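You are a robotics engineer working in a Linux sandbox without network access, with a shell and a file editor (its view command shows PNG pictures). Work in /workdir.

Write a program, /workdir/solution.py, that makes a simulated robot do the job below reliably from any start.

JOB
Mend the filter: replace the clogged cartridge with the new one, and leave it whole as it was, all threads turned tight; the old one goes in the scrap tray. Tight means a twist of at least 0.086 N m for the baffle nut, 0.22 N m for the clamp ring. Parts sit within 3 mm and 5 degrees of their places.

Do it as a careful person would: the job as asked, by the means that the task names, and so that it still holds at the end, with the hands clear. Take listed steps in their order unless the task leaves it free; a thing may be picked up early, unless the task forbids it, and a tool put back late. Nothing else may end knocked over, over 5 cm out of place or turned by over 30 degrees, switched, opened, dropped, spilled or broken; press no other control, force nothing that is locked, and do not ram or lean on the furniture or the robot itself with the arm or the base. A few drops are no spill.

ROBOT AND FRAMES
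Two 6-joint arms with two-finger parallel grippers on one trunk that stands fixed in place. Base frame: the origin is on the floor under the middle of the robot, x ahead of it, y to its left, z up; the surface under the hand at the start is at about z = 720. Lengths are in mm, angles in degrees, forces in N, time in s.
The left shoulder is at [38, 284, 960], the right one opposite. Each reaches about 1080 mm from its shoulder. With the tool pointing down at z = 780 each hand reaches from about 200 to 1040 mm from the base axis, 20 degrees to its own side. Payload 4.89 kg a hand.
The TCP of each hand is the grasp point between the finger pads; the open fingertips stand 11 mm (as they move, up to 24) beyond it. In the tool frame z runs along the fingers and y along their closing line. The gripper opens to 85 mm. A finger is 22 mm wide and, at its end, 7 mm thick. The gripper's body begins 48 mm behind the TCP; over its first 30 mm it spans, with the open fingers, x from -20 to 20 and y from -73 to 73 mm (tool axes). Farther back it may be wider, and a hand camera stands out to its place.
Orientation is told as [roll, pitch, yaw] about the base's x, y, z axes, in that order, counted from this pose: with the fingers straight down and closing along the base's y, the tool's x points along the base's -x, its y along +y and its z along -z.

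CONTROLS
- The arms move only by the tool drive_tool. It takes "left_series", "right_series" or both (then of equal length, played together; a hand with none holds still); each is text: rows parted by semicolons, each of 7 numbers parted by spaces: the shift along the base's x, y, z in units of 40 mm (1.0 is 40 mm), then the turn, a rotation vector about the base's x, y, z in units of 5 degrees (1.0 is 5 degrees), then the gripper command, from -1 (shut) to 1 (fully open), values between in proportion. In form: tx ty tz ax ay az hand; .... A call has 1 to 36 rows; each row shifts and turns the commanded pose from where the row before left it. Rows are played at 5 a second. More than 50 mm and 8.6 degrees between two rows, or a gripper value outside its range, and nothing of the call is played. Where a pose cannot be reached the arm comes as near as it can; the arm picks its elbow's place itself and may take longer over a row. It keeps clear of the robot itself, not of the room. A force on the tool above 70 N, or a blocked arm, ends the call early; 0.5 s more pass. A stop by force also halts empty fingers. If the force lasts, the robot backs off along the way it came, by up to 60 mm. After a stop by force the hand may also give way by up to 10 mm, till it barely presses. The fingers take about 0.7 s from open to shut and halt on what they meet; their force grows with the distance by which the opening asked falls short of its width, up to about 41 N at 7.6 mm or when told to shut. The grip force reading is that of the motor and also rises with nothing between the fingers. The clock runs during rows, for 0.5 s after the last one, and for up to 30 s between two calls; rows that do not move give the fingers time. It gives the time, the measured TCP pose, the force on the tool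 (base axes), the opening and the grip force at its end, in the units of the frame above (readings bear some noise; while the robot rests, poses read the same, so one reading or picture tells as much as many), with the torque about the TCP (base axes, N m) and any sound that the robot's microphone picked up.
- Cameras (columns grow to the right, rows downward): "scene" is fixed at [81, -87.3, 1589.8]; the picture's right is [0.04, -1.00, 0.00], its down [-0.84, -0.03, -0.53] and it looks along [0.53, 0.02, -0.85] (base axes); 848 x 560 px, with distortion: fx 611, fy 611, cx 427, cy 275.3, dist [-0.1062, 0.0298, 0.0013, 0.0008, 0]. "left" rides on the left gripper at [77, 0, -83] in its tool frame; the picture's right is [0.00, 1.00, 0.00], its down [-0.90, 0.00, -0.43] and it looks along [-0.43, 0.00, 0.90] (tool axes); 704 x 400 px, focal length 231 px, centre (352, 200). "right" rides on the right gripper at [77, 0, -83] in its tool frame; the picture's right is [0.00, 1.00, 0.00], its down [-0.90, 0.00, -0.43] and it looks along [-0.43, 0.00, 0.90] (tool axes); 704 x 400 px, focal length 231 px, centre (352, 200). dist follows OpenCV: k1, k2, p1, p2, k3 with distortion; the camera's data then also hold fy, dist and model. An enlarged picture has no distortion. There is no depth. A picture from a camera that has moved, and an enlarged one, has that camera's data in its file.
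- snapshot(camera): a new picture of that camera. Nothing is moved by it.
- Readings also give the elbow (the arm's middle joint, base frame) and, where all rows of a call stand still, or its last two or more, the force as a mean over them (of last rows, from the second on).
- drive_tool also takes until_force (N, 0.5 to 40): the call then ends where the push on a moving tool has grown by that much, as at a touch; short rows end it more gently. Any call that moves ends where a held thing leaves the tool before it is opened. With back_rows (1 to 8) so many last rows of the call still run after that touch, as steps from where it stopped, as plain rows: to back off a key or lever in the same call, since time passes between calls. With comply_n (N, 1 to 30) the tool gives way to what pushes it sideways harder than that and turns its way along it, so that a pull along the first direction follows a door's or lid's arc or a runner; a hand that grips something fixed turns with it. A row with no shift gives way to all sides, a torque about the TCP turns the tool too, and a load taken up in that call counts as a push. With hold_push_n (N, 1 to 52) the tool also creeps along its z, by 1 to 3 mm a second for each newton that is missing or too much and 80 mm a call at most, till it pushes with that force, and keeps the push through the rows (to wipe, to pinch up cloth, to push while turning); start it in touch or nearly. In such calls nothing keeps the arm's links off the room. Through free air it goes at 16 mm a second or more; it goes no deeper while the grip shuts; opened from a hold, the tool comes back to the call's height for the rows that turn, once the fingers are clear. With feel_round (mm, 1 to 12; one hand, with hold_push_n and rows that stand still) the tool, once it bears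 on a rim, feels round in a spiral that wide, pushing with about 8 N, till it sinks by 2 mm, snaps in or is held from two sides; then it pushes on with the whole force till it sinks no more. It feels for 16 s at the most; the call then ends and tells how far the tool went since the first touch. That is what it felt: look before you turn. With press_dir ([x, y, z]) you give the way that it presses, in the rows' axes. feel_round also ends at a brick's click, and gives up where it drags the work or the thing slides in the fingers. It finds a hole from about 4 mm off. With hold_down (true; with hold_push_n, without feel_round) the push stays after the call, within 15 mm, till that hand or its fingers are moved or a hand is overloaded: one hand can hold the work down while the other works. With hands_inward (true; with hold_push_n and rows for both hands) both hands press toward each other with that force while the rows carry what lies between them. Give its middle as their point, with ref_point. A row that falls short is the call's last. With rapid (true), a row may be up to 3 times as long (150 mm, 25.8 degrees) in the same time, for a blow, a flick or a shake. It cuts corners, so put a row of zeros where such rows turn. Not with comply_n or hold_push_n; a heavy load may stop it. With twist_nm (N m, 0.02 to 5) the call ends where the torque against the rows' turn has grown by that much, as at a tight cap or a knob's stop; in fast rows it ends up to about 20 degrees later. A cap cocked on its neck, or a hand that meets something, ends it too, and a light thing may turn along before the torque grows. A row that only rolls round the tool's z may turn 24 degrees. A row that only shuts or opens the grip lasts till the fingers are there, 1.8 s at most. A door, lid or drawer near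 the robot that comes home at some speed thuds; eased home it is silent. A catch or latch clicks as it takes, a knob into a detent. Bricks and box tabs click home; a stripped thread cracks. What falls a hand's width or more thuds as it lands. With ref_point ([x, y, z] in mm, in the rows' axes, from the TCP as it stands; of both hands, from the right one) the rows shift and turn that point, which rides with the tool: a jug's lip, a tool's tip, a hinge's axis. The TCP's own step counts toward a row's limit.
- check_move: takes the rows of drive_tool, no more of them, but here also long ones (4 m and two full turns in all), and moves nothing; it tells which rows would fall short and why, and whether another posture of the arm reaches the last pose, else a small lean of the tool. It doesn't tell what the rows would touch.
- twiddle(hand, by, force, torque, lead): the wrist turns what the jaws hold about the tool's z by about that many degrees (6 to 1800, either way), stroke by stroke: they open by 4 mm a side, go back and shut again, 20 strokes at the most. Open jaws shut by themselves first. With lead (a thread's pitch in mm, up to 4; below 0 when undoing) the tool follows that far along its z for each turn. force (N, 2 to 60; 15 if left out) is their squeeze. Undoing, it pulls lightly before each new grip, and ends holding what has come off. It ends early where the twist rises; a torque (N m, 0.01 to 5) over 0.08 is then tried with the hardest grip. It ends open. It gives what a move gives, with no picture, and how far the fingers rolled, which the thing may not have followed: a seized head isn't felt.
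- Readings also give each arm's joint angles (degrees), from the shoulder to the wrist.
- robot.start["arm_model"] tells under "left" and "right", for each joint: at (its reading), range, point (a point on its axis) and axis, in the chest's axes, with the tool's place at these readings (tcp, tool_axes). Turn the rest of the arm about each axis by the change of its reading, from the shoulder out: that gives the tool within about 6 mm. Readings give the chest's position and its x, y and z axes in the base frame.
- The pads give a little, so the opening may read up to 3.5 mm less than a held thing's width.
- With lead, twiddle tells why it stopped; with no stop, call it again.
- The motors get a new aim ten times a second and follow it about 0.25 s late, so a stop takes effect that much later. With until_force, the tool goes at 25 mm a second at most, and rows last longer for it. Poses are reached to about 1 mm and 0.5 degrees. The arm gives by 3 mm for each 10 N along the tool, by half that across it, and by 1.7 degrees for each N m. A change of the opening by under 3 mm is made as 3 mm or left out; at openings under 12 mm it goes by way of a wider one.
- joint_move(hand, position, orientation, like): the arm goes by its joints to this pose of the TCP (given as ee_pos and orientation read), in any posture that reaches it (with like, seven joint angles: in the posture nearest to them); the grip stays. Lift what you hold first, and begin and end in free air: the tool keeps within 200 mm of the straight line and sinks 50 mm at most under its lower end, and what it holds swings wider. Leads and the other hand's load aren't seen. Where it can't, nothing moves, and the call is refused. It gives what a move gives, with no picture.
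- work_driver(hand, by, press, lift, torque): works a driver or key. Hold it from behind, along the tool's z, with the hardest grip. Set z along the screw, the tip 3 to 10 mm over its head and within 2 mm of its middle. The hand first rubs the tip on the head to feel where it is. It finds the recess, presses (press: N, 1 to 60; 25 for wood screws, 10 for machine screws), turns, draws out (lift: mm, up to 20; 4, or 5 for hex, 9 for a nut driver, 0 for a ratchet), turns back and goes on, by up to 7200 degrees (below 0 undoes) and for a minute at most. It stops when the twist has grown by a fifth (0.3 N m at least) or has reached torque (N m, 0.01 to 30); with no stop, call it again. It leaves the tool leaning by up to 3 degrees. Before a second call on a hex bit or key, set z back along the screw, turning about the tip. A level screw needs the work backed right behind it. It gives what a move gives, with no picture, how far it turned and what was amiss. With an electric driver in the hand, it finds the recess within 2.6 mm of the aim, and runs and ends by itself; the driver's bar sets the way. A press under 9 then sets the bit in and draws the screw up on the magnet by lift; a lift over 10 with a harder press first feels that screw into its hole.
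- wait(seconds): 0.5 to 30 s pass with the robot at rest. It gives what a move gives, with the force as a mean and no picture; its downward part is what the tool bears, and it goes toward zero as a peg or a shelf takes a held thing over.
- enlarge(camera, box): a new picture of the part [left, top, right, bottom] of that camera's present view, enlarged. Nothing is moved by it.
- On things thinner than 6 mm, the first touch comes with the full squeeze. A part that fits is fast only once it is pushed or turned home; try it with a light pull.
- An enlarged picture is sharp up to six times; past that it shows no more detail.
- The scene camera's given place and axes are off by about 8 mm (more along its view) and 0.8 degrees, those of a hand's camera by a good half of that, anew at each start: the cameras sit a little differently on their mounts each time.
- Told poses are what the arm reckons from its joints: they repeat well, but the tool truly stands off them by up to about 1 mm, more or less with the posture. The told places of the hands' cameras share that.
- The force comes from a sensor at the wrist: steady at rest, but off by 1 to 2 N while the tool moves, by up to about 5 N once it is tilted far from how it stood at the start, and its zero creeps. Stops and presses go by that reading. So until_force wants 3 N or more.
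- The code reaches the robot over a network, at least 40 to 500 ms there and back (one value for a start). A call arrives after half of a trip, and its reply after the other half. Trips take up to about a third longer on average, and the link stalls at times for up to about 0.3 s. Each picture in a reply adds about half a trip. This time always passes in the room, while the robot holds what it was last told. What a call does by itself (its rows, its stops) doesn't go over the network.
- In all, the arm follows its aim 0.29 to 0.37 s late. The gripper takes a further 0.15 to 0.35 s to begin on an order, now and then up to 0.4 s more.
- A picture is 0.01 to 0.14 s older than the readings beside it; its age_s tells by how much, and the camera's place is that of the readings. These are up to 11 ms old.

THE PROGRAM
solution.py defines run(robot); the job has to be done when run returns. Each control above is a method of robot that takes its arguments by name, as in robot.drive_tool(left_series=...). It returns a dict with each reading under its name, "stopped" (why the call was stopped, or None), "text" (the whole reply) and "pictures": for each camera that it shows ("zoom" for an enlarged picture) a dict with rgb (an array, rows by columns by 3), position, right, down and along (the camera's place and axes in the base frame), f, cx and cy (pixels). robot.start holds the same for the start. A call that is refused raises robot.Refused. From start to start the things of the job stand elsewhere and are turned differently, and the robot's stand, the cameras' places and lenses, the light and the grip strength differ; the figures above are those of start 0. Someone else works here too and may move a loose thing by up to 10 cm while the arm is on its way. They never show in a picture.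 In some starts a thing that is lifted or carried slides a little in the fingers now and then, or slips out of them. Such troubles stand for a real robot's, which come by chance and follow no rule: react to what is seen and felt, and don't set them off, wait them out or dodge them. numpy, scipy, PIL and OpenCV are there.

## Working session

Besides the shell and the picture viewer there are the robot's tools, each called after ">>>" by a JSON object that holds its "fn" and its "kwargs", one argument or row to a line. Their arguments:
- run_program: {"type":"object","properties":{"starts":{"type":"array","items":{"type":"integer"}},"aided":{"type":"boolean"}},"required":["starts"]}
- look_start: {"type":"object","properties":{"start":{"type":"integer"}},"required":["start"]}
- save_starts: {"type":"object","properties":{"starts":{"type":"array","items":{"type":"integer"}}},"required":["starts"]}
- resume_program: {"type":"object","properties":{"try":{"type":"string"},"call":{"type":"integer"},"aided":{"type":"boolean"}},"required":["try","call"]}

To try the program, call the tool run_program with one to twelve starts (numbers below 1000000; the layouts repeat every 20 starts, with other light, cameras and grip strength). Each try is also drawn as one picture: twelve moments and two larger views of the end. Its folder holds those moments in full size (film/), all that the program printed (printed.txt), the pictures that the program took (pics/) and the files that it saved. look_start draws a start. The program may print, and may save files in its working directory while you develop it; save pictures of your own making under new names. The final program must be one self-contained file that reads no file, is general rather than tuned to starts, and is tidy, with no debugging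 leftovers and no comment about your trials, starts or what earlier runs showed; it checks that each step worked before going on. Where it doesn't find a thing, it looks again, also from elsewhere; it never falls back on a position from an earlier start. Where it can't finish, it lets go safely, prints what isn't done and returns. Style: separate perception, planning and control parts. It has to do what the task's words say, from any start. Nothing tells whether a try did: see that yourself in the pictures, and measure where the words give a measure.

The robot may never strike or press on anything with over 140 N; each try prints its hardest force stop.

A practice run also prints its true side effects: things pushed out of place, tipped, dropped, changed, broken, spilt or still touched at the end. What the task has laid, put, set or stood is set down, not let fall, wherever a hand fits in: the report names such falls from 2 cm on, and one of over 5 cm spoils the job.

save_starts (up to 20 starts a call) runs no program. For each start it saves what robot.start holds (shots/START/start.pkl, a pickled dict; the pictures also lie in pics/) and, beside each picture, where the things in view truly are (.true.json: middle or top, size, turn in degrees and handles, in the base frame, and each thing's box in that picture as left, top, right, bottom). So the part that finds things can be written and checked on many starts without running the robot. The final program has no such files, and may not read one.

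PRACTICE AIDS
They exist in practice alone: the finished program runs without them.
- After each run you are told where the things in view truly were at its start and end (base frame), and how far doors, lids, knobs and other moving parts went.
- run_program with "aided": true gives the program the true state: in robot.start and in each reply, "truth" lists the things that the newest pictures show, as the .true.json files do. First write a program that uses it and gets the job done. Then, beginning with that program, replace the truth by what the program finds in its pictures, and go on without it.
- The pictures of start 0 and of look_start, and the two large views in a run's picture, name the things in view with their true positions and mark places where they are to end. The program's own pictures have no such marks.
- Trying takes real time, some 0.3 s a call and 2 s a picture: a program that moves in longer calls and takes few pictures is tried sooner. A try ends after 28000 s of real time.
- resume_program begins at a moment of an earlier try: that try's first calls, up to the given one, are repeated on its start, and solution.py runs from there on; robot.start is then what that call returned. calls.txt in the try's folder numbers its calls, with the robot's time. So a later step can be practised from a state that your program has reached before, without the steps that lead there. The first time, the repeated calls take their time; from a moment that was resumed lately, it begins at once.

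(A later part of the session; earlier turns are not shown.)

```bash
        """The bowl tends to cling inside the guard. Work the guard from side to side while
        the bowl is still held by its seat, till the drain nipple stays behind."""
        arm, gripped = self.arm, self.arm.aim
        low = shifted(gripped, 3 * UP)
        for round_number in range(8):
            arm.move(low, speed=25, bound=True)
            for yaw in 35 * round_number + np.array([0, 90, 180, 270]):
                arm.move(shifted(low, 3 * heading(yaw)), bound=True)
            arm.move(low, bound=True)
            if arm.feel(shifted(gripped, 12 * UP), force=14):
                raise Mishap("the bowl guard does not come up")
            if self.scout.rise_of(NIPPLE, range(7, 15)) is None:
                return
        arm.feel(gripped)
        raise Mishap("the bowl sticks in its guard")

    def _put(self, goal):
        arm, bench, part = self.arm, self.bench, self.arm.grasp.part
        threaded = part is NUT and goal is Goal.SEAT
        best_yaw = bench.stroke_middles(NUT_THREAD, arm.side)[0] + 90 if threaded else 0.0
        headroom = bench.headroom(part, goal) * UP

        def plan():
            return arm.first_reachable(bench.release_poses(arm.grasp, goal, best_yaw),
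                                       lambda pose: [shifted(pose, headroom + 15 * UP), pose])

        arm.travel(bench, shifted(plan(), headroom))
        self.scout.check_grasp()
        pose = plan()
        arm.travel(bench, shifted(pose, headroom))
        arm.settle(shifted(pose, headroom))
        if threaded:
            pose = shifted(pose, NUT_THREAD.travel * UP)
        self._lower(pose)
        bench.places[part] = arm.grasp.place(arm.pose)
        arm.grasp = None
        if threaded:
            self._run_down(NUT_THREAD, NUT_THREAD.travel, holding=True)
            bench.places[part] = bench.seat(part)
        else:
            arm.move(shifted(arm.aim, 0.4 * UP), bound=True)
            arm.set_fingers(arm.opening + 14)
        arm.move(backed_off(arm.aim, max(part.height - part.hold, 0) + 38), speed=70)
        arm.asked_opening = FULL_OPENING

    def _lower(self, pose):
        """Lower the held part till it bears, and make sure that it has come all the way."""
        arm = self.arm
        wanted = arm.grasp.place(pose).foot[2]
        for force in (5, 10):
            met = arm.pose[2] > pose[2] + 5 and arm.feel(shifted(pose, 4 * UP), force=force)
            met = met or arm.feel(shifted(pose, -7 * UP), speed=8, force=force, bound=True)
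            if arm.grasp.place(arm.pose).foot[2] > wanted + 2.2:
                self.scout.check_grasp()
            if met and arm.grasp.place(arm.pose).foot[2] <= wanted + 2.2:
                return
        raise Mishap(f"the {arm.grasp.part.name} did not come to rest where it should")

    # ---- threads ----

    def _stroke_ends(self, thread):
        """The clockwise and the anticlockwise end of the hand's sweep."""
        def path(middle):
            return [self.bench.thread_pose(thread, middle + side * (thread.sweep / 2 + 4))
                    for side in (1, -1)]

        middle = self.arm.first_reachable(self.bench.stroke_middles(thread, self.arm.side), path)
        return middle - thread.sweep / 2, middle + thread.sweep / 2

    def _come_in(self, thread, yaw, rise):
        pose = self.bench.thread_pose(thread, yaw, rise)
        self.arm.asked_opening = thread.part.width + 14
        self.arm.travel(self.bench, backed_off(pose, thread.standoff))
        if self.arm.feel(pose, force=8):
            raise Mishap(f"the fingers met something on the way to the {thread.part.name}")

    def _draw_back(self, thread):
        self.arm.move(backed_off(self.arm.aim, thread.standoff), speed=70)

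    def _swing_to(self, thread, yaw, rise):
        """Take the open fingers round the part to a new hold."""
        pose = self.bench.thread_pose(thread, yaw, rise)
        self.arm.move(*self.bench.helix(pose, self.arm.aim[5], 0)[-2::-1], pose, turn_speed=90)
        self.arm.settle(pose)

    def _unscrew(self, thread, rise):
        """Undo the thread till a light pull lifts the part; it ends in the fingers."""
        arm, (start, end) = self.arm, self._stroke_ends(thread)
        gain = thread.lead * thread.sweep / 360
        self._come_in(thread, start, rise)
        for _ in range(int(1.6 * thread.travel / gain)):
            self._grip(thread.part)
            turn = self.bench.helix(arm.aim, end, thread.lead)
            turned_height = arm.pose[2] + gain
            arm.move(*turn, shifted(turn[-1], 3.5 * UP), turn_speed=1.4 * thread.speed, bound=True)
            if arm.pose[2] > turned_height + 2 and not arm.feel(shifted(arm.aim, 5 * UP), force=8):
                return
            rise = min(rise + gain, thread.travel)
            arm.set_fingers(thread.part.width + 14)
            self._swing_to(thread, start, rise)
        raise Mishap(f"the {thread.part.name} does not come off")

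    def _run_down(self, thread, rise, holding=False):
        """Turn the part clockwise till the twist rises; the fingers end open round it."""
        arm, (end, start) = self.arm, self._stroke_ends(thread)
        if not holding:
            self._come_in(thread, start, rise)
        for _ in range(int(1.6 * thread.travel / (thread.lead * thread.sweep / 360))):
            if not holding:
                self._grip(thread.part)
                arm.feel(self.bench.thread_pose(thread, start, -1), speed=8, force=3.5, bound=True)
            rise = max(rise - thread.lead * (arm.aim[5] - end) / 360, 0)
            down = arm.move(*self.bench.helix(arm.aim, end, thread.lead),
                            turn_speed=thread.speed, bound=True, twist_nm=thread.felt)
            arm.set_fingers(thread.part.width + 14)
            if down:
                return
            holding = False
            self._swing_to(thread, start, rise)
        raise Mishap(f"the thread of the {thread.part.name} does not take")

    def _twist(self):
        """The mean torque on the resting hand about the filter's axis, N m."""
        arm, readings = self.arm, []
        for _ in range(2):
            arm.rest(0.4)
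            lever = (arm.pose[:3] - self.bench.axis) / 1000
            readings.append((arm.torque + np.cross(lever, arm.force))[2])
        return np.mean(readings)

    def _tighten(self, thread):
        """Turn a part that is down in small steps; return whether it took the twist."""
        arm = self.arm
        self._come_in(thread, np.mean(self._stroke_ends(thread)) + 25, 0)
        idle, twist = self._twist(), 0.0
        self._grip(thread.part)
        for _ in range(18):
            arm.move(*self.bench.helix(arm.aim, arm.aim[5] - 3.5, thread.lead), bound=True)
            twist = self._twist() - idle
            if twist >= thread.wanted:
                break
        arm.set_fingers(thread.part.width + 14)
        twist += idle - self._twist()
        self._draw_back(thread)
        print(f"The {thread.part.name} took a twist of {twist:.2f} N m.")
        return twist >= 1.4 * thread.tight

    def _ring_rise(self):
        pose = self.bench.thread_pose(RING_THREAD, np.mean(self._stroke_ends(RING_THREAD)))
        self.arm.travel(self.bench, backed_off(pose, RING_THREAD.standoff))
        rise = self.scout.rise_of(RING, range(-1, 13))
        if rise is None:
            raise Mishap("the clamp ring is not seen on the filter")
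        return rise

    def undo_ring(self):
        """Undo the clamp ring and leave it lying loose round the guard."""
        def attempt():
            self._unscrew(RING_THREAD, 0)
            self.arm.feel(shifted(self.arm.aim, -11 * UP), speed=10, force=4, bound=True)
            self.arm.set_fingers(RING.width + 16)
            self._draw_back(RING_THREAD)
            return self._ring_rise() > RING_THREAD.travel / 2

        self._persist(attempt, "the clamp ring is not undone")

    def fasten_ring(self):
        def attempt():
            if self._ring_rise() > 1.5:
                self._run_down(RING_THREAD, RING_THREAD.travel)
                self._draw_back(RING_THREAD)
                if self._ring_rise() > 1.5:
                    self.undo_ring()
                    return False
            return self._tighten(RING_THREAD)

        self._persist(attempt, "the clamp ring is not tight")

    def fasten_nut(self):
        def attempt():
            self.bring(NUT, Goal.SEAT)
            if self._tighten(NUT_THREAD):
                return True
            self._run_down(NUT_THREAD, 1.0)
            self._draw_back(NUT_THREAD)
            return False

        self._persist(attempt, "the baffle nut is not tight")

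    def stand_clear(self):
        with suppress(Mishap):
            poses = viewpoints(self.bench.axis - [80, 0, 0], self.bench.axis[2] + 300, self.arm.side)
            self.arm.travel(self.bench, self.arm.first_reachable(poses))


STEPS = (
    ("find the tray and the new cartridge", lambda fitter: fitter.scout.survey()),
    ("undo the clamp ring", Fitter.undo_ring),
    ("take off the guard with the ring", lambda fitter: fitter.bring(GUARD, Goal.ASIDE)),
    ("take off the bowl", lambda fitter: fitter.bring(BOWL, Goal.ASIDE)),
    ("take off the baffle nut", lambda fitter: fitter.bring(NUT, Goal.ASIDE)),
    ("put the clogged cartridge in the tray", lambda fitter: fitter.bring(OLD, Goal.TRAY)),
    ("fit the new cartridge", lambda fitter: fitter.bring(NEW, Goal.SEAT)),
    ("fit and tighten the baffle nut", Fitter.fasten_nut),
    ("fit the bowl", lambda fitter: fitter.bring(BOWL, Goal.SEAT)),
    ("fit the guard with the ring", lambda fitter: fitter.bring(GUARD, Goal.SEAT)),
    ("tighten the clamp ring", Fitter.fasten_ring),
)


def run(robot):
    fitter, left_to_do = None, list(STEPS)
    try:
        fitter = Fitter(find_filter({side: Eye(Arm(robot, side)) for side in SHOULDERS}))
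        for _, step in STEPS:
            step(fitter)
            left_to_do.pop(0)
        print("The filter is mended.")
    except Failure as failure:
        print(f"Stopped: {failure}. Not done: {'; '.join(name for name, _ in left_to_do)}.")
        if fitter:
            fitter.let_go()
    if fitter:
        fitter.stand_clear()
E
python3 - <<'E'
def sub(f,*pairs):
    s=open('/workdir/src/'+f).read()
    for a,b in pairs:
        assert a in s,a
        s=s.replace(a,b)
    open('/workdir/src/'+f,'w').write(s)
sub('a_head.py',("from dataclasses import","from contextlib import suppress\nfrom dataclasses import"),("from functools import cache, cached_property\n","from enum import Enum\nfrom functools import cache, cached_property\nfrom itertools import chain, product\n"))
sub('b_parts.py',("(28.2, 16), (22.2, 16))","(28.2, 16), (22, 16), (22, 60))"),("    sweep: float ","    standoff: float         # how far back along the tool the fingers are clear of it\n    sweep: float "),("pitch=-45, sweep","pitch=-45, standoff=60, sweep"),("pitch=0, sweep","pitch=0, standoff=30, sweep"))
sub('c_see.py',("ON_AXIS = np.array([0.15, 0.15,","ON_AXIS = np.array([0.2, 0.2,"))
sub('f_scout.py',("""        found = find([eye.look_at_part(GUARD, guard, slack=20)], GUARD,
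                     Place(disc_points(guard.foot, 30, 1.5), UP), UPRIGHT, least=0.6)
""","""        view = eye.look_at_part(GUARD, guard, slack=20)
        found = find([view], GUARD, Place(disc_points(guard.foot, 30, 1.5), UP), UPRIGHT, least=0.6)
"""),("eye.latest","view.camera"))
E
cat > dev/sub.py <<'E'
def sub(f,*pairs):
    s=open('/workdir/src/'+f).read()
    for a,b in pairs:
        assert s.count(a)==1,(s.count(a),a)
        s=s.replace(a,b)
    open('/workdir/src/'+f,'w').write(s)
E
cat > dev/hooks.py <<'E'

# ---- dev hooks ----
import sys as _sys
_find=find
def find(views,part,*a,**k):
    r=_find(views,part,*a,**k)
    print('   find',_sys._getframe(1).f_code.co_name,part.name,[(p.at(part.height/2).round(1).tolist(),round(float(p.tilt),1),round(float(p.score),2),round(float(colour_score(views[0],part,p)),2)) for p in r[:1]],[round(float(p.score),2) for p in r[1:]])
    return r
def _wrap(o,n,show=True):
    f=o[n] if isinstance(o,dict) else getattr(o,n)
    def g(*a,**k):
        d=[getattr(x,'name',None) or getattr(getattr(x,'part',None),'name','') for x in a]
        if not show: print('>',n,*d)
        r=f(*a,**k)
        if show: print('  ',n,*d,'->',a[0].arm.grasp.foot if n=='check_grasp' else r,a[0].arm.grasp.lean if n=='check_grasp' else '')
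        return r
    o.__setitem__(n,g) if isinstance(o,dict) else setattr(o,n,g)
for _n in ('solve_mount','find_tray','handiest_side'): _wrap(globals(),_n)
for _n in ('rise_of','check_grasp'): _wrap(Scout,_n)
_wrap(Fitter,'_twist')
for _n in ('bring','_pick','_put','_unscrew','_run_down','_tighten','let_go'): _wrap(Fitter,_n,False)
for _n in ('_inspect','_search'): _wrap(Scout,_n,False)
E
cat > dev/build.sh <<'E'
cd /workdir; if [ "$1" = final ]; then cat src/*.py > solution.py; else cat src/*.py dev/hooks.py "$@" dev/logwrap.py > solution.py; fi; python3 -c "
import ast;ast.parse(open('/workdir/solution.py').read())"; wc -l solution.py
E
sh dev/build.sh; grep -h -m2 -o "stopped in row.*" runs/017_start31/trace.txt | cut -c1-250; grep -rh -m1 -o ".\{60\}amount asked.\{60\}" runs/011_start10/log.txt;  grep -rh -o ".\{0,100\}fall short.\{0,100\}" runs/*/*.txt | head -5
```

```text
1524 solution.py
stopped in row 1 (left hand): the force on the tool changed by as much as was asked; the commanded pose now lies on the row's line, as far along as the tool got"] new [604, 27, 736] y-43 t0 | filter [415, -33, 741] y-137 t95 | bowl [574, 8, 762] y-14
{'stopped': None, 'text': 'right hand would fall short: row 2 (row 2: joint 3 at its end (1 is at the shoulder); short by 505.0 mm and 0.0 degrees; no cle
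ar posture reaches the last pose from here)', 'right hand would fall short': 'row 2 (row 2: joint 3 at its end (1 is at the shoulder); short by 505.0 mm and 0.0 degrees; no c
{'stopped': None, 'text': 'right hand would fall short: row 2 (row 2: joint 3 at its end (1 is at the shoulder); short by 506.0 mm and 0.0 degrees; no cle
ar posture reaches the last pose from here)', 'right hand would fall short': 'row 2 (row 2: joint 3 at its end (1 is at the shoulder); short by 506.0 mm and 0.0 degrees; no c
```

>>> {"fn": "run_program", "kwargs": {
  "starts": [20,22,29],
  "aided": true
}}

```text
start 20: the program ran to its end; ended at 434 s after 300 calls; force stops 0; side effects: none; picture: runs/022_start20/film.png
truly, at the start (base frame, mm): new cartridge middle [434.0, -23.0, 736.0], turned -64.0 degrees; filter bowl middle [583.0, -89.0, 804.0], turned -135.0 degrees; bowl guard middle [583.0, -89.0, 802.0], turned -135.0 degrees; clamp ring middle [583.0, -89.0, 766.0], turned -135.0 degrees; clogged cartridge middle [583.0, -89.0, 787.0], turned -135.0 degrees; scrap tray top [707.0, -7.0, 724.0], turned -135.0 degrees; panel switch middle [727.0, 213.0, 733.0], turned -140.0 degrees; dimmer knob middle [747.0, 104.0, 728.0], turned -135.0 degrees; driver box middle [796.0, 279.0, 735.0], turned -131.0 degrees; opal cover middle [818.0, 207.0, 727.0], turned -132.0 degrees; scrap tray middle [707.0, -7.0, 732.0], turned -135.0 degrees; air filter leaflet middle [868.0, -243.0, 853.0], turned -122.0 degrees; opal cover middle [859.0, 166.0, 727.0], turned -137.0 degrees; dimmer module middle [808.0, 37.0, 740.0], turned -129.0 degrees
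truly, at the end (base frame, mm): new cartridge middle [434.0, -23.0, 736.0], turned -64.0 degrees; filter bowl middle [584.0, -88.0, 804.0], turned -137.0 degrees; bowl guard middle [584.0, -88.0, 802.0], turned -138.0 degrees; baffle nut middle [583.0, -89.0, 812.0], turned -135.0 degrees; clamp ring middle [583.0, -89.0, 770.0], turned -17.0 degrees; clogged cartridge middle [583.0, -89.0, 787.0], turned -135.0 degrees; scrap tray top [707.0, -7.0, 724.0], turned -135.0 degrees; scrap tray middle [707.0, -7.0, 732.0], turned -135.0 degrees; dimmer knob middle [747.0, 104.0, 728.0], turned -135.0 degrees; dimmer module middle [808.0, 37.0, 740.0], turned -129.0 degrees; air filter leaflet middle [868.0, -243.0, 853.0], turned -122.0 degrees

start 22: the program ran to its end; ended at 1014 s after 549 calls; force stops 0; side effects: none; picture: runs/022_start22/film.png
truly, at the start (base frame, mm): new cartridge middle [818.0, -86.0, 736.0], turned 50.0 degrees; filter bowl middle [725.0, 0.0, 804.0], turned -90.0 degrees; bowl guard middle [725.0, 0.0, 802.0], turned -90.0 degrees; baffle nut middle [725.0, 0.0, 812.0], turned -90.0 degrees; clamp ring middle [725.0, 0.0, 766.0], turned -90.0 degrees; clogged cartridge middle [725.0, 0.0, 787.0], turned -90.0 degrees; scrap tray top [755.0, 145.0, 724.0], turned -90.0 degrees; panel switch middle [613.0, 315.0, 733.0], turned -95.0 degrees; dimmer knob middle [705.0, 252.0, 728.0], turned -90.0 degrees; driver box middle [615.0, 410.0, 735.0], turned -86.0 degrees; opal cover middle [682.0, 375.0, 727.0], turned -87.0 degrees; scrap tray middle [755.0, 145.0, 732.0], turned -90.0 degrees; opal cover middle [740.0, 375.0, 727.0], turned -92.0 degrees; dimmer module middle [795.0, 248.0, 740.0], turned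 -84.0 degrees
truly, at the end (base frame, mm): new cartridge middle [725.0, 0.0, 787.0], turned 49.0 degrees; filter bowl middle [726.0, 0.0, 804.0], turned -90.0 degrees; bowl guard middle [725.0, 0.0, 802.0], turned -90.0 degrees; baffle nut middle [725.0, 0.0, 812.0], turned 64.0 degrees; clamp ring middle [725.0, 0.0, 766.0], turned -114.0 degrees; clogged cartridge middle [754.0, 143.0, 740.0], turned -90.0 degrees; scrap tray top [755.0, 145.0, 724.0], turned -90.0 degrees; scrap tray middle [755.0, 145.0, 732.0], turned -90.0 degrees; dimmer knob middle [705.0, 252.0, 728.0], turned -90.0 degrees; dimmer module middle [795.0, 248.0, 740.0], turned -84.0 degrees; panel switch middle [613.0, 315.0, 733.0], turned -95.0 degrees

start 29: the program ran to its end; ended at 422 s after 296 calls; force stops 0; side effects: none; picture: runs/022_start29/film.png
truly, at the start (base frame, mm): new cartridge middle [681.0, -26.0, 736.0], turned 16.0 degrees; filter bowl middle [583.0, -18.0, 804.0], turned -135.0 degrees; bowl guard middle [583.0, -18.0, 802.0], turned -135.0 degrees; baffle nut middle [583.0, -18.0, 812.0], turned -135.0 degrees; clamp ring middle [583.0, -18.0, 766.0], turned -135.0 degrees; clogged cartridge middle [583.0, -18.0, 787.0], turned -135.0 degrees; scrap tray top [707.0, 63.0, 724.0], turned -135.0 degrees; air filter leaflet middle [788.0, -118.0, 853.0], turned -137.0 degrees; panel switch middle [727.0, 284.0, 733.0], turned -140.0 degrees; dimmer knob middle [747.0, 174.0, 728.0], turned -135.0 degrees; scrap tray middle [707.0, 63.0, 732.0], turned -135.0 degrees
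truly, at the end (base frame, mm): new cartridge middle [681.0, -26.0, 736.0], turned 16.0 degrees; filter bowl middle [583.0, -18.0, 804.0], turned -139.0 degrees; bowl guard middle [583.0, -18.0, 802.0], turned -139.0 degrees; baffle nut middle [583.0, -18.0, 812.0], turned -135.0 degrees; clamp ring middle [583.0, -18.0, 770.0], turned -134.0 degrees; clogged cartridge middle [583.0, -18.0, 787.0], turned -135.0 degrees; scrap tray top [707.0, 63.0, 724.0], turned -135.0 degrees; air filter leaflet middle [788.0, -118.0, 853.0], turned -137.0 degrees; scrap tray middle [707.0, 63.0, 732.0], turned -135.0 degrees; dimmer knob middle [747.0, 174.0, 728.0], turned -135.0 degrees; dimmer module middle [808.0, 108.0, 740.0], turned -129.0 degrees
```

```bash
cd /workdir && ls runs | tail -20 && wc -l src/*.py && cat runs/022_start20/log.txt | tail -70
```

```text
017_start22
017_start24
017_start26
017_start29
017_start31
017_start33
017_start34
017_start36
017_start39
018_start20
018_start24
018_start26
018_start36
018_start39
019_start39
020_start26
021_start20
022_start20
022_start22
022_start29
   86 src/a_head.py
  105 src/b_parts.py
  303 src/c_see.py
  298 src/d_plan.py
  153 src/e_arm.py
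  205 src/f_scout.py
  317 src/g_job.py
 1467 total
[15 p3 18s]    find calibrate bowl guard [([586.5, -86.5, 806.8], 0.4, 0.92, 0.99)] []
[19 p4 22s]    find calibrate bowl guard [([579.4, -88.2, 806.5], 0.5, 0.91, 0.99)] []
[23 p5 26s]    find calibrate bowl guard [([583.5, -94.4, 807.0], 0.0, 0.92, 0.99)] []
[27 p6 31s]    find calibrate bowl guard [([580.3, -86.9, 806.7], 0.3, 0.85, 0.99)] []
[31 p7 34s]    find calibrate bowl guard [([580.1, -85.4, 804.9], 0.2, 0.88, 0.99)] []
[35 p8 37s]    find calibrate bowl guard [([580.8, -88.9, 807.3], 0.8, 0.89, 0.99)] []
[39 p9 40s]    find calibrate bowl guard [([580.9, -86.7, 806.7], 0.9, 0.92, 0.99)] []
[43 p10 43s]    find calibrate bowl guard [([578.8, -87.2, 804.4], 0.3, 0.88, 0.99)] []
[43 p10 43s]    solve_mount    -> (array([-0.14,  1.7 , -0.21, -2.81,  1.89,  5.14, -0.21,  0.02,  0.08]), array([583.27, -88.14, 837.91]), np.float64(0.14554684885969968)) 
[46 p11 46s]    find_tray    -> None 
[46 p11 46s]    find survey new cartridge [([434.8, -23.5, 735.9], 0.0, 0.73, 0.92)] [0.72]
[49 p12 50s]    find_tray    -> Tray(middle=array([705.77,  -8.64, 719.91]), yaw=135.0) 
[49 p12 50s]    find survey new cartridge [] []
[49 p12 50s] > _unscrew  clamp ring 
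[105 p13 189s]    find rise_of clamp ring [([582.8, -88.2, 792.4], 0.3, 0.5, 0.99)] []
[105 p13 189s]    rise_of  clamp ring  -> 4.528624982024894 
[105 p13 189s] > bring  bowl guard ASIDE
[108 p14 192s]    find glance bowl guard [([583.3, -88.4, 802.5], 0.3, 0.91, 0.99)] [0.91]
[108 p14 192s] > _pick  bowl guard 
[111 p15 196s]    find glance bowl guard [([583.4, -88.3, 802.3], 0.2, 0.88, 0.99)] [0.5, 0.43]
[120 p15 208s] Trying again: the bowl guard does not come up
[120 p15 208s] > let_go 
[127 p16 216s]    find glance bowl guard [([583.5, -88.0, 802.5], 0.2, 0.9, 0.99)] [0.9]
[127 p16 216s] > _pick  bowl guard 
[130 p17 219s]    find glance bowl guard [([583.4, -87.8, 802.7], 0.2, 0.87, 0.99)] [0.48]
[139 p17 232s] Trying again: the bowl guard does not come up
[139 p17 232s] > let_go 
[146 p18 240s]    find glance bowl guard [([583.7, -88.3, 802.5], 0.3, 0.9, 0.99)] [0.9]
[146 p18 240s] > _pick  bowl guard 
[149 p19 243s]    find glance bowl guard [([583.8, -88.2, 802.6], 0.2, 0.87, 0.99)] [0.47]
[158 p19 256s] Trying again: the bowl guard does not come up
[158 p19 256s] > let_go 
[165 p20 263s]    find glance bowl guard [([583.9, -88.3, 802.6], 0.3, 0.91, 0.99)] [0.9]
[165 p20 263s] > _pick  bowl guard 
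[168 p21 266s]    find glance bowl guard [([583.7, -88.0, 802.4], 0.2, 0.89, 0.99)] [0.89, 0.43]
[177 p21 280s] Trying again: the bowl guard does not come up
[177 p21 280s] > let_go 
[184 p22 287s]    find glance bowl guard [([583.8, -88.6, 802.4], 0.3, 0.9, 0.99)] [0.9]
[184 p22 287s] > _pick  bowl guard 
[187 p23 290s]    find glance bowl guard [([583.7, -88.5, 802.5], 0.2, 0.87, 0.99)] [0.53, 0.43]
[196 p23 303s] Trying again: the bowl guard does not come up
[196 p23 303s] > let_go 
[203 p24 311s]    find glance bowl guard [([583.7, -88.4, 802.3], 0.2, 0.9, 0.99)] [0.9]
[203 p24 311s] > _pick  bowl guard 
[206 p25 314s]    find glance bowl guard [([583.8, -88.5, 802.5], 0.2, 0.88, 0.99)] [0.88]
[215 p25 327s] Trying again: the bowl guard does not come up
[215 p25 327s] > let_go 
[222 p26 334s]    find glance bowl guard [([583.6, -88.2, 802.9], 0.2, 0.9, 0.99)] [0.9]
[222 p26 334s] > _pick  bowl guard 
[225 p27 338s]    find glance bowl guard [([583.4, -88.3, 802.5], 0.1, 0.89, 0.99)] [0.89]
[234 p27 350s] Trying again: the bowl guard does not come up
[234 p27 350s] > let_go 
[241 p28 358s]    find glance bowl guard [([583.6, -88.6, 802.5], 0.2, 0.9, 0.99)] [0.9]
[241 p28 358s] > _pick  bowl guard 
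[244 p29 362s]    find glance bowl guard [([583.4, -88.7, 802.4], 0.2, 0.87, 0.99)] [0.87]
[253 p29 374s] Trying again: the bowl guard does not come up
[253 p29 374s] > let_go 
[260 p30 382s]    find glance bowl guard [([583.9, -88.6, 802.6], 0.2, 0.9, 0.99)] [0.9]
[260 p30 382s] > _pick  bowl guard 
[263 p31 385s]    find glance bowl guard [([583.6, -88.4, 802.6], 0.2, 0.88, 0.99)] [0.46]
[272 p31 398s] Trying again: the bowl guard does not come up
[272 p31 398s] > let_go 
[279 p32 406s]    find glance bowl guard [([583.6, -88.5, 802.6], 0.2, 0.91, 0.99)] [0.9]
[279 p32 406s] > _pick  bowl guard 
[282 p33 409s]    find glance bowl guard [([583.6, -88.6, 802.5], 0.1, 0.88, 0.99)] [0.51]
[291 p33 422s] Trying again: the bowl guard does not come up
[291 p33 422s] > let_go 
[295 p33 428s] Stopped: the bowl guard is not standing on the table. Not done: take off the guard with the ring; take off the bowl; take off the baffle nut; put the clogged cartridge in the tray; fit the new cartridge; fit and tighten the baffle nut; fit the bowl; fit the guard with the ring; tighten the clamp ring.
[295 p33 428s] > let_go 
[300 p33 434s] cpu 21
```

```bash
cd /workdir && cat src/a_head.py src/b_parts.py src/c_see.py
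```

```text
"""Replace the clogged cartridge of an air filter.

The filter is a stack on one upright axis: cartridge, baffle nut, bowl, guard and
clamp ring. One arm takes it apart, swaps the cartridge and builds it up again.

Lengths are in mm and angles in degrees. A tool pose is (x, y, z, roll, pitch, yaw).
"""

from contextlib import suppress
from dataclasses import dataclass, replace
from enum import Enum
from functools import cache, cached_property
from itertools import chain, product

import cv2
import numpy as np
from scipy import ndimage
from scipy.optimize import least_squares
from scipy.spatial.transform import Rotation

UP = np.array([0.0, 0.0, 1.0])


class Failure(Exception):
    """A step of the job cannot be completed."""


class Mishap(Failure):
    """A step went wrong in a way that another attempt may mend."""


# =============================================================================
# Geometry
# =============================================================================

def unit(vector):
    return vector / (np.linalg.norm(vector, axis=-1, keepdims=True) + 1e-12)


def heading(yaw):
    return np.array([np.cos(np.radians(yaw)), np.sin(np.radians(yaw)), 0.0])


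def azimuth(vector):
    return np.degrees(np.arctan2(vector[1], vector[0]))


def wrapped(angle):
    return (angle + 180.0) % 360.0 - 180.0


def level_distance(a, b):
    return np.linalg.norm(np.asarray(a)[..., :2] - np.asarray(b)[..., :2], axis=-1)


def square_grid(centre, radius, step):
    ticks = step * np.arange(-(radius // step), radius // step + 1)
    x, y = np.meshgrid(ticks, ticks)
    return centre + np.dstack([x, y, np.zeros_like(x)])


def disc_points(centre, radius, step):
    grid = square_grid(centre, radius, step)
    return grid[level_distance(grid, centre) <= radius]


def tool_pose(point, yaw=0.0, pitch=0.0, roll=0.0):
    return np.array([*point, roll, pitch, yaw], float)


def tool_axes(pose):
    """The tool's x, y and z as columns, in the base frame."""
    return Rotation.from_euler("xyz", pose[3:], degrees=True).as_matrix() * [-1, 1, -1]


def shifted(pose, shift):
    return np.concatenate([pose[:3] + shift, pose[3:]])


def at_height(pose, z):
    return shifted(pose, UP * (z - pose[2]))


def backed_off(pose, distance):
    return shifted(pose, -distance * tool_axes(pose)[:, 2])


# =============================================================================
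# The parts
# =============================================================================

@dataclass(frozen=True, eq=False)
class Part:
    """A turned part, with heights counted from its foot."""

    name: str
    profile: tuple          # (radius, height) of each rim, from the foot up
    colours: dict           # for each colour, (radius, height) of spots that show it
    seat: float             # its foot above the table in the whole filter
    width: float = 0.0      # what the fingers close on
    hold: float = 0.0       # the TCP above its foot when it is gripped standing
    waist: float = 0.0      # the height at which it is gripped when it has fallen over
    covered: float = 0.0    # the height up to which the ring may hide it
    reversible: bool = False

    @property
    def height(self):
        return self.profile[-1][1]

    @property
    def radius(self):
        return max(self.profile)[0]

    @property
    def drums(self):
        """(radius, bottom, top) of the cylinders that fill the profile."""
        return [(min(r0, r1), z0, z1)
                for (r0, z0), (r1, z1) in zip(self.profile, self.profile[1:]) if z1 > z0]


NIPPLE = Part("drain nipple", ((4.5, 69), (4.5, 74), (3, 74), (3, 80), (2, 81)), {}, seat=44)
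BOWL = Part("bowl", ((24.5, 0), (24.5, 3), (19.5, 3), (19.5, 66), *NIPPLE.profile),
            {"pale": ((22, 0), (24.5, 1.5), (22, 3)), "gold": ((4.5, 72), (3, 76), (1, 81))},
            seat=44, width=38.4, hold=55, waist=42)
GUARD = Part("bowl guard", ((24.5, 0), (24.5, 3), (22, 3), (22, 68), (20.3, 71), (8, 71)),
             {"red": ((22, 52), (22, 63), (14, 71))},
             seat=47, width=44, hold=55, waist=57, covered=17)
RING = Part("clamp ring", ((29.2, 0), (29.2, 13), (28.2, 16), (22, 16), (22, 60)),
            {"dark": ((29.2, 7), (25, 16))}, seat=38, width=58, hold=23)
NUT = Part("baffle nut", ((3.4, 0), (14.5, 0), (14.5, 3), (11, 6), (11, 17), (3.4, 17)),
           {"pale": ((9, 0), (11, 11), (7, 17))}, seat=83, width=21.6, hold=29.5, waist=2)
NEW = Part("new cartridge", ((7.5, 0), (12, 0), (12, 32), (7.5, 32)),
           {"gold": ((10, 0), (12, 9), (12, 23), (10, 32))},
           seat=51, width=24, hold=31, waist=16, reversible=True)
OLD = replace(NEW, name="clogged cartridge", colours={"dark": NEW.colours["gold"]})
STEM = Part("stem", ((5.8, 0), (5.8, 30), (3, 32), (3, 39)), {}, seat=51)


@dataclass(frozen=True)
class Thread:
    """A threaded part and the way that a hand turns it."""

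    part: Part
    lead: float             # mm for each turn
    travel: float           # mm from tight to free
    tight: float            # the least twist that the job asks for, N m
    wanted: float           # the twist aimed at, N m
    felt: float             # the rise in twist that tells that it is down, N m
    pitch: float            # the tool's slant
    standoff: float         # how far back along the tool the fingers are clear of it
    sweep: float            # degrees for each stroke
    speed: float            # degrees a second


RING_THREAD = Thread(RING, lead=1.5, travel=4.5, tight=0.22, wanted=0.55, felt=0.3,
                     pitch=-45, standoff=60, sweep=120, speed=30)
NUT_THREAD = Thread(NUT, lead=1.0, travel=6.0, tight=0.086, wanted=0.17, felt=0.06,
                    pitch=0, standoff=30, sweep=300, speed=42)


@dataclass
class Place:
    """Where a part is: the middle of its foot and the way its axis points."""

    foot: np.ndarray
    axis: np.ndarray
    score: float = 0.0

    def at(self, height):
        return self.foot + height * self.axis

    @property
    def tilt(self):
        return np.degrees(np.arccos(np.clip(self.axis[2], -1, 1)))


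@dataclass
class Tray:
    """The scrap tray: its middle on the table and the heading of its long side."""

    middle: np.ndarray
    yaw: float

    LENGTH, WIDTH, RIM, FLOOR = 120.0, 80.0, 25.0, 4.0

    def inside(self, points):
        """How far the points lie within the tray's outer edge, seen from above."""
        offsets = points - self.middle
        return np.minimum(self.LENGTH / 2 - np.abs(offsets @ heading(self.yaw)),
                          self.WIDTH / 2 - np.abs(offsets @ heading(self.yaw + 90)))


# =============================================================================
# Perception: cameras and pictures
# =============================================================================

@dataclass
class Camera:
    """A pinhole camera; the rows of `axes` are its right, down and along."""

    eye: np.ndarray
    axes: np.ndarray
    focal: np.ndarray
    centre: np.ndarray

    @classmethod
    def told(cls, picture):
        return cls(np.array(picture["position"], float),
                   np.array([picture["right"], picture["down"], picture["along"]], float),
                   np.array([picture["f"], picture.get("fy", picture["f"])], float),
                   np.array([picture["cx"], picture["cy"]], float))

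    def corrected(self, error):
        """`error` holds a shift in the base frame, then a shift and a turn in its own axes."""
        turn = Rotation.from_rotvec(error[6:], degrees=True).as_matrix()
        return replace(self, eye=self.eye + error[:3] + error[3:6] @ self.axes,
                       axes=turn @ self.axes)

    def local(self, points):
        return (points - self.eye) @ self.axes.T

    def project(self, points):
        local = self.local(points)
        return self.centre + self.focal * local[..., :2] / np.maximum(local[..., 2:], 1.0)

    def pixels_per_mm(self, point):
        return self.focal[0] / max(self.local(point)[2], 30.0)


class View:
    """One picture with its camera, free of distortion and colour cast."""

    def __init__(self, picture, camera, white):
        self.camera = camera
        self.rgb = (np.asarray(picture["rgb"]) / white).astype(np.float32)
        if np.any(picture.get("dist", 0)):
            matrix = np.vstack([np.column_stack([np.diag(camera.focal), camera.centre]), UP])
            self.rgb = cv2.undistort(self.rgb, matrix, np.array(picture["dist"], float))

    def shows(self, pixels):
        return np.all((pixels > 1) & (pixels < np.array(self.rgb.shape[1::-1]) - 2), axis=-1)

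    def lookup(self, image, pixels):
        """The image's values at the pixels; zero outside the picture."""
        shown = self.shows(pixels)
        index = np.rint(pixels * shown[..., None]).astype(int)
        return image[index[..., 1], index[..., 0]] * shown

    @cached_property
    def colours(self):
        hsv = cv2.cvtColor(cv2.GaussianBlur(self.rgb, (0, 0), 1.0), cv2.COLOR_RGB2HSV)
        hue, saturation, value = cv2.split(hsv)
        value /= np.percentile(value, 65) + 1
        gold = (hue > 29) & (hue < 64) & (saturation > 0.33)
        return {"red": ((hue < 16) | (hue > 335)) & (saturation > 0.25),
                "gold": ndimage.binary_dilation(gold),
                "yellow": (hue > 37) & (hue < 68) & (saturation > 0.25),
                "pale": (saturation < 0.3) & (value > 0.3),
                "grey": (saturation < 0.22) & (value > 0.3),
                "dark": value < 0.65}

    @cached_property
    def gradients(self):
        """Slopes of the logarithm of each colour, so that shade does not weaken an edge."""
        image = cv2.GaussianBlur(np.log(self.rgb + 20), (0, 0), 1.0)
        return [cv2.Sobel(image, -1, *order, scale=0.125) for order in ((1, 0), (0, 1))]

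    def grain(self, blur):
        """The direction of the edge near each pixel as a doubled angle; zero without one."""
        gx, gy = self.gradients
        products = np.dstack([(a * b).sum(axis=2) for a, b in ((gx, gx), (gy, gy), (gx, gy))])
        xx, yy, xy = cv2.split(cv2.GaussianBlur(products, (0, 0), blur))
        return (xx - yy + 2j * xy) / (xx + yy + 4e-4 / blur)


def white_of(picture):
    """The camera's colour cast, from the bright and nearly grey pixels of a wide picture."""
    pixels = np.asarray(picture["rgb"], float).reshape(-1, 3) + 1
    low, high = pixels.min(axis=1), pixels.max(axis=1)
    greys = pixels[(low > 0.65 * high) & (high > np.percentile(high, 40)) & (high < 245)]
    return np.median(greys / greys.mean(axis=1, keepdims=True), axis=0) if len(greys) else 1.0


def solve_mount(cameras, poses, points):
    """Work out how a hand's camera truly sits, from one fixed point as it appears from
    several poses of the tool. Return the camera's error, the point and the misfit in mm."""
    rows = np.vstack([np.hstack([tool_axes(pose), np.eye(3)]) for pose in poses])
    levers = np.concatenate([pose[:3] - camera.eye for camera, pose in zip(cameras, poses)])
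    base_shift = np.linalg.lstsq(rows, levers, rcond=None)[0][3:]
    sights = np.array([camera.local(point) for camera, point in zip(cameras, points)])
    rays = unit(sights)

    def gaps(values):
        error = np.append(base_shift, values[3:])
        gap = np.array([camera.corrected(error).local(values[:3]) for camera in cameras]) - sights
        return gap - 0.9 * rays * np.sum(gap * rays, axis=1, keepdims=True)

    def misfit(values):
        return np.concatenate([gaps(values).ravel() / 0.2, values[3:6] / 5, values[6:] / 0.5])

    values = least_squares(misfit, np.append(np.mean(points, axis=0), np.zeros(6)), loss="soft_l1").x
    return (np.append(base_shift, values[3:]), values[:3],
            np.median(np.linalg.norm(gaps(values), axis=1)))


# =============================================================================
# Perception: finding a part by its outline
# =============================================================================

# How far a part may be shifted along and turned about three axes from where it is guessed.
STANDING = np.array([3, 3, 0.05, 0.1, 0.1, 0.1])
UPRIGHT = np.array([5, 5, 5, 0.3, 0.3, 0.3])
ON_AXIS = np.array([0.2, 0.2, 3, 0.5, 0.5, 0.5])
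IN_FINGERS = np.array([3, 0.3, 3, 0.3, 4, 0.3])
FREE = np.array([4, 4, 3, 8, 8, 8])


@cache
def outline_samples(part, spacing):
    """Rows of (radius, height, angle, side): rims with side 0, flanks with side 1 or -1."""
    rims = [(r, z, angle, 0) for r, z in part.profile
            for angle in np.linspace(0, 2 * np.pi, int(2 * np.pi * r / spacing) + 7)[1:]]
    flanks = [(r, z, 0, side) for r, bottom, top in part.drums for side in (-1, 1)
              for z in np.arange(bottom + 2, top - 1.5, spacing)]
    return np.array([row for row in rims + flanks if row[1] >= part.covered])


def lay_out(part, samples, place, eye):
    """The samples' points and tangents as seen from the eye, for one place or many,
    and whether the part's own body leaves them in sight."""
    radius, z, angle, side = samples.T
    foot, axis = np.broadcast_arrays(place.foot, place.axis)
    eye_z = np.sum((eye - foot) * axis, axis=-1, keepdims=True)
    across = eye - foot - eye_z * axis
    eye_x = np.linalg.norm(across, axis=-1, keepdims=True) + 1e-9
    frame = np.stack([across / eye_x, np.cross(axis, across / eye_x), axis], axis=-2)
    angle = angle + side * np.arccos(np.minimum(radius / eye_x, 1))
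    x, y, z = np.broadcast_arrays(radius * np.cos(angle), radius * np.sin(angle), z)
    tangents = np.where(side[:, None], UP, np.stack([-y, x, 0 * x], axis=-1) / radius[:, None])

    in_sight = (side == 0) | (eye_x > radius)
    nearest = (y * y - x * (eye_x - x)) / ((eye_x - x) ** 2 + y * y + 1e-9)
    for drum_radius, bottom, top in part.drums:
        ends = [(level - z) / (eye_z - z + 1e-9) for level in (bottom + 0.05, top - 0.05)]
        enter, leave = np.maximum(np.minimum(*ends), 0), np.maximum(*ends)
        t = np.clip(nearest, enter, leave)
        passes = np.hypot(x + t * (eye_x - x), y - t * y) > drum_radius - 0.05
        in_sight &= passes | (leave < enter)
    return foot[..., None, :] + np.stack([x, y, z], axis=-1) @ frame, tangents @ frame, in_sight


def outline(camera, part, place, spacing=2.0):
    """The outline's pixels, their normals, and which of them are in sight."""
    points, tangents, in_sight = lay_out(part, outline_samples(part, spacing), place, camera.eye)
    pixels = camera.project(points)
    normals = unit(camera.project(points + 0.1 * tangents) - pixels)[..., ::-1] * [1, -1]
    return pixels, normals, in_sight


def edge_score(view, grain, part, place, spacing=2.0):
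    """How well the picture's edges run along the outline: 1 at best, about 0 by chance."""
    pixels, normals, in_sight = outline(view.camera, part, place, spacing)
    match = (view.lookup(grain, pixels) * (normals[..., 0] - 1j * normals[..., 1]) ** 2).real
    return np.sum(match * in_sight, axis=-1) / (in_sight.sum(axis=-1) + 1)


def colour_score(view, part, place):
    """The share of the part's surface that shows its colour, for its worst colour."""
    share = np.ones(place.foot.shape[:-1])
    for colour, spots in part.colours.items():
        samples = np.array([(r, z, k * np.pi / 4, 0) for r, z in spots for k in range(8)])
        points, _, in_sight = lay_out(part, samples, place, view.camera.eye)
        match = view.lookup(view.colours[colour], view.camera.project(points)) & in_sight
        share = np.minimum(share, (match.sum(axis=-1) + 0.1) / (in_sight.sum(axis=-1) + 0.2))
    return share


def nearest_edges(view, pixels, normals, reach):
    """For each pixel the edge along its normal within the reach, and the trust in it."""
    steps = np.linspace(-reach, reach, 41)
    probes = (pixels[:, None] + steps[:, None] * normals[:, None]).astype(np.float32)
    gx, gy = (cv2.remap(image, probes, None, cv2.INTER_CUBIC) for image in view.gradients)
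    nx, ny = normals.T[:, :, None, None]
    strength = np.linalg.norm(gx * nx + gy * ny, axis=2) - np.linalg.norm(gx * ny - gy * nx, axis=2)
    crests = strength >= ndimage.maximum_filter1d(strength, 3, mode="constant", cval=np.inf)
    peaks = np.maximum(strength, 0) * crests
    trust = peaks ** 2 / (peaks ** 2 + 0.02 ** 2)
    best = np.argmax(trust * np.exp(-0.7 * (steps / reach) ** 2), axis=1)
    return pixels + steps[best, None] * normals, trust[np.arange(len(best)), best]


def refine(views, part, place, spread, frame):
    """Shift and turn the place, in the frame's axes, till the outline lies on the edges."""
    half = part.height / 2

    def moved(values):
        axis = Rotation.from_rotvec(frame @ values[3:], degrees=True).apply(place.axis)
        return Place(place.at(half) + frame @ values[:3] - half * axis, axis)

    def match(view, values, reach_mm):
        reach = max(reach_mm * view.camera.pixels_per_mm(place.at(half)), 2.0)
        pixels, normals, in_sight = outline(view.camera, part, moved(values))
        edges, trust = nearest_edges(view, pixels, normals, reach)
        weight = trust * (in_sight & view.shows(pixels)) / (0.3 * reach)
        return view.camera, edges, normals * weight[:, None]

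    def misfit(values, matches):
        gaps = np.concatenate([np.sum((outline(camera, part, moved(values))[0] - edges) * pull, axis=1)
                               for camera, edges, pull in matches])
        return np.append(np.sign(gaps) * np.sqrt(np.log1p(gaps ** 2)), values / spread)

    values = np.zeros(6)
    for reach_mm in (3.0, 2.0, 1.2, 0.7, 0.6):
        matches = [match(view, values, reach_mm) for view in views]
        values = least_squares(misfit, values, args=(matches,), x_scale=spread, max_nfev=4).x
    return moved(values)


def find(views, part, guesses, spread, frame=np.eye(3), least=0.5, tries=3):
    """The places near the guesses at which all the views show the part, the best first."""
    feet, axes = (np.reshape(a, (-1, 3)) for a in np.broadcast_arrays(guesses.foot, guesses.axis))
    middles = feet + axes * part.height / 2
    shown = np.all([view.shows(view.camera.project(middles)) for view in views], axis=0)
    if not shown.any():
        return []
    scales = [view.camera.pixels_per_mm(middles[shown].mean(axis=0)) for view in views]
    coarse = [view.grain(max(0.8 * scale, 1.0)) for view, scale in zip(views, scales)]
    fine = [view.grain(max(0.3 * scale, 0.7)) for view, scale in zip(views, scales)]

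    def coloured(place):
        return np.mean([colour_score(view, part, place) for view in views], axis=0)

    def edged(place, grains, spacing):
        return np.mean([edge_score(view, grain, part, place, spacing)
                        for view, grain in zip(views, grains)], axis=0)

    scores = np.zeros(len(feet))
    for some in np.array_split(np.flatnonzero(shown), shown.sum() // 2000 + 1):
        some = some[coloured(Place(feet[some], axes[some])) > 0.3]
        scores[some] = edged(Place(feet[some], axes[some]), coarse, 4.0)

    found = []
    for _ in range(tries):
        best = np.argmax(scores)
        if scores[best] < least / 2:
            break
        place = refine(views, part, Place(feet[best], axes[best].copy()), spread, frame)
        place.score = edged(place, fine, 2.0)
        if place.score > least and coloured(place) > 0.35:
            found.append(place)
        scores[(np.linalg.norm(middles - middles[best], axis=1) < 5) & (axes @ axes[best] > 0.9)] = 0
    return best_first(found)


def best_first(places):
    return sorted(places, key=lambda place: -place.score)


def lying_guesses(part, spots):
    """The places of a part that lies on its side over any of the spots."""
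    yaws = np.arange(0, 180 if part.reversible else 360, 600 / part.height)
    dip = (part.radius - part.width / 2) / (0.8 * part.height)
    axes = unit(np.array([heading(yaw) - dip * UP for yaw in yaws]))
    middles = spots + (part.radius - dip * part.height / 2) * UP
    return Place(middles[:, None] - axes * part.height / 2, axes)


# =============================================================================
# Perception: the table and the tray
# =============================================================================

def bare_table(view, grid):
    """Which points of a level grid the view shows as plain, unbroken table top."""
    slope = np.sqrt(sum((image ** 2).sum(axis=2) for image in view.gradients))
    plain = view.colours["grey"] & ~ndimage.binary_dilation(slope > 0.045)
    labels, _ = ndimage.label(ndimage.binary_opening(
        view.lookup(plain, view.camera.project(grid)), iterations=2))
    return labels == 1 + np.argmax(np.bincount(labels.ravel(), minlength=2)[1:])


def find_tray(view, centre, radius):
    """The yellow tray within the radius of a point on the table, or None."""
    step = 2.0
    grid = square_grid(centre + Tray.RIM * UP, radius, step)
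    yellow = ndimage.binary_fill_holes(view.lookup(view.colours["yellow"], view.camera.project(grid)))
    disc = cv2.getStructuringElement(cv2.MORPH_ELLIPSE, (19, 19))
    broad = cv2.morphologyEx(yellow.astype(np.uint8), cv2.MORPH_OPEN, disc)
    labels, count = ndimage.label(broad)
    for label in range(1, count + 1):
        middle, size, angle = cv2.minAreaRect(grid[labels == label][:, :2].astype(np.float32))
        if abs(max(size) - Tray.LENGTH) < 16 and abs(min(size) - Tray.WIDTH) < 16:
            return Tray(np.array([*middle, centre[2]]), angle + 90 * (size[0] < size[1]))
    return None
```

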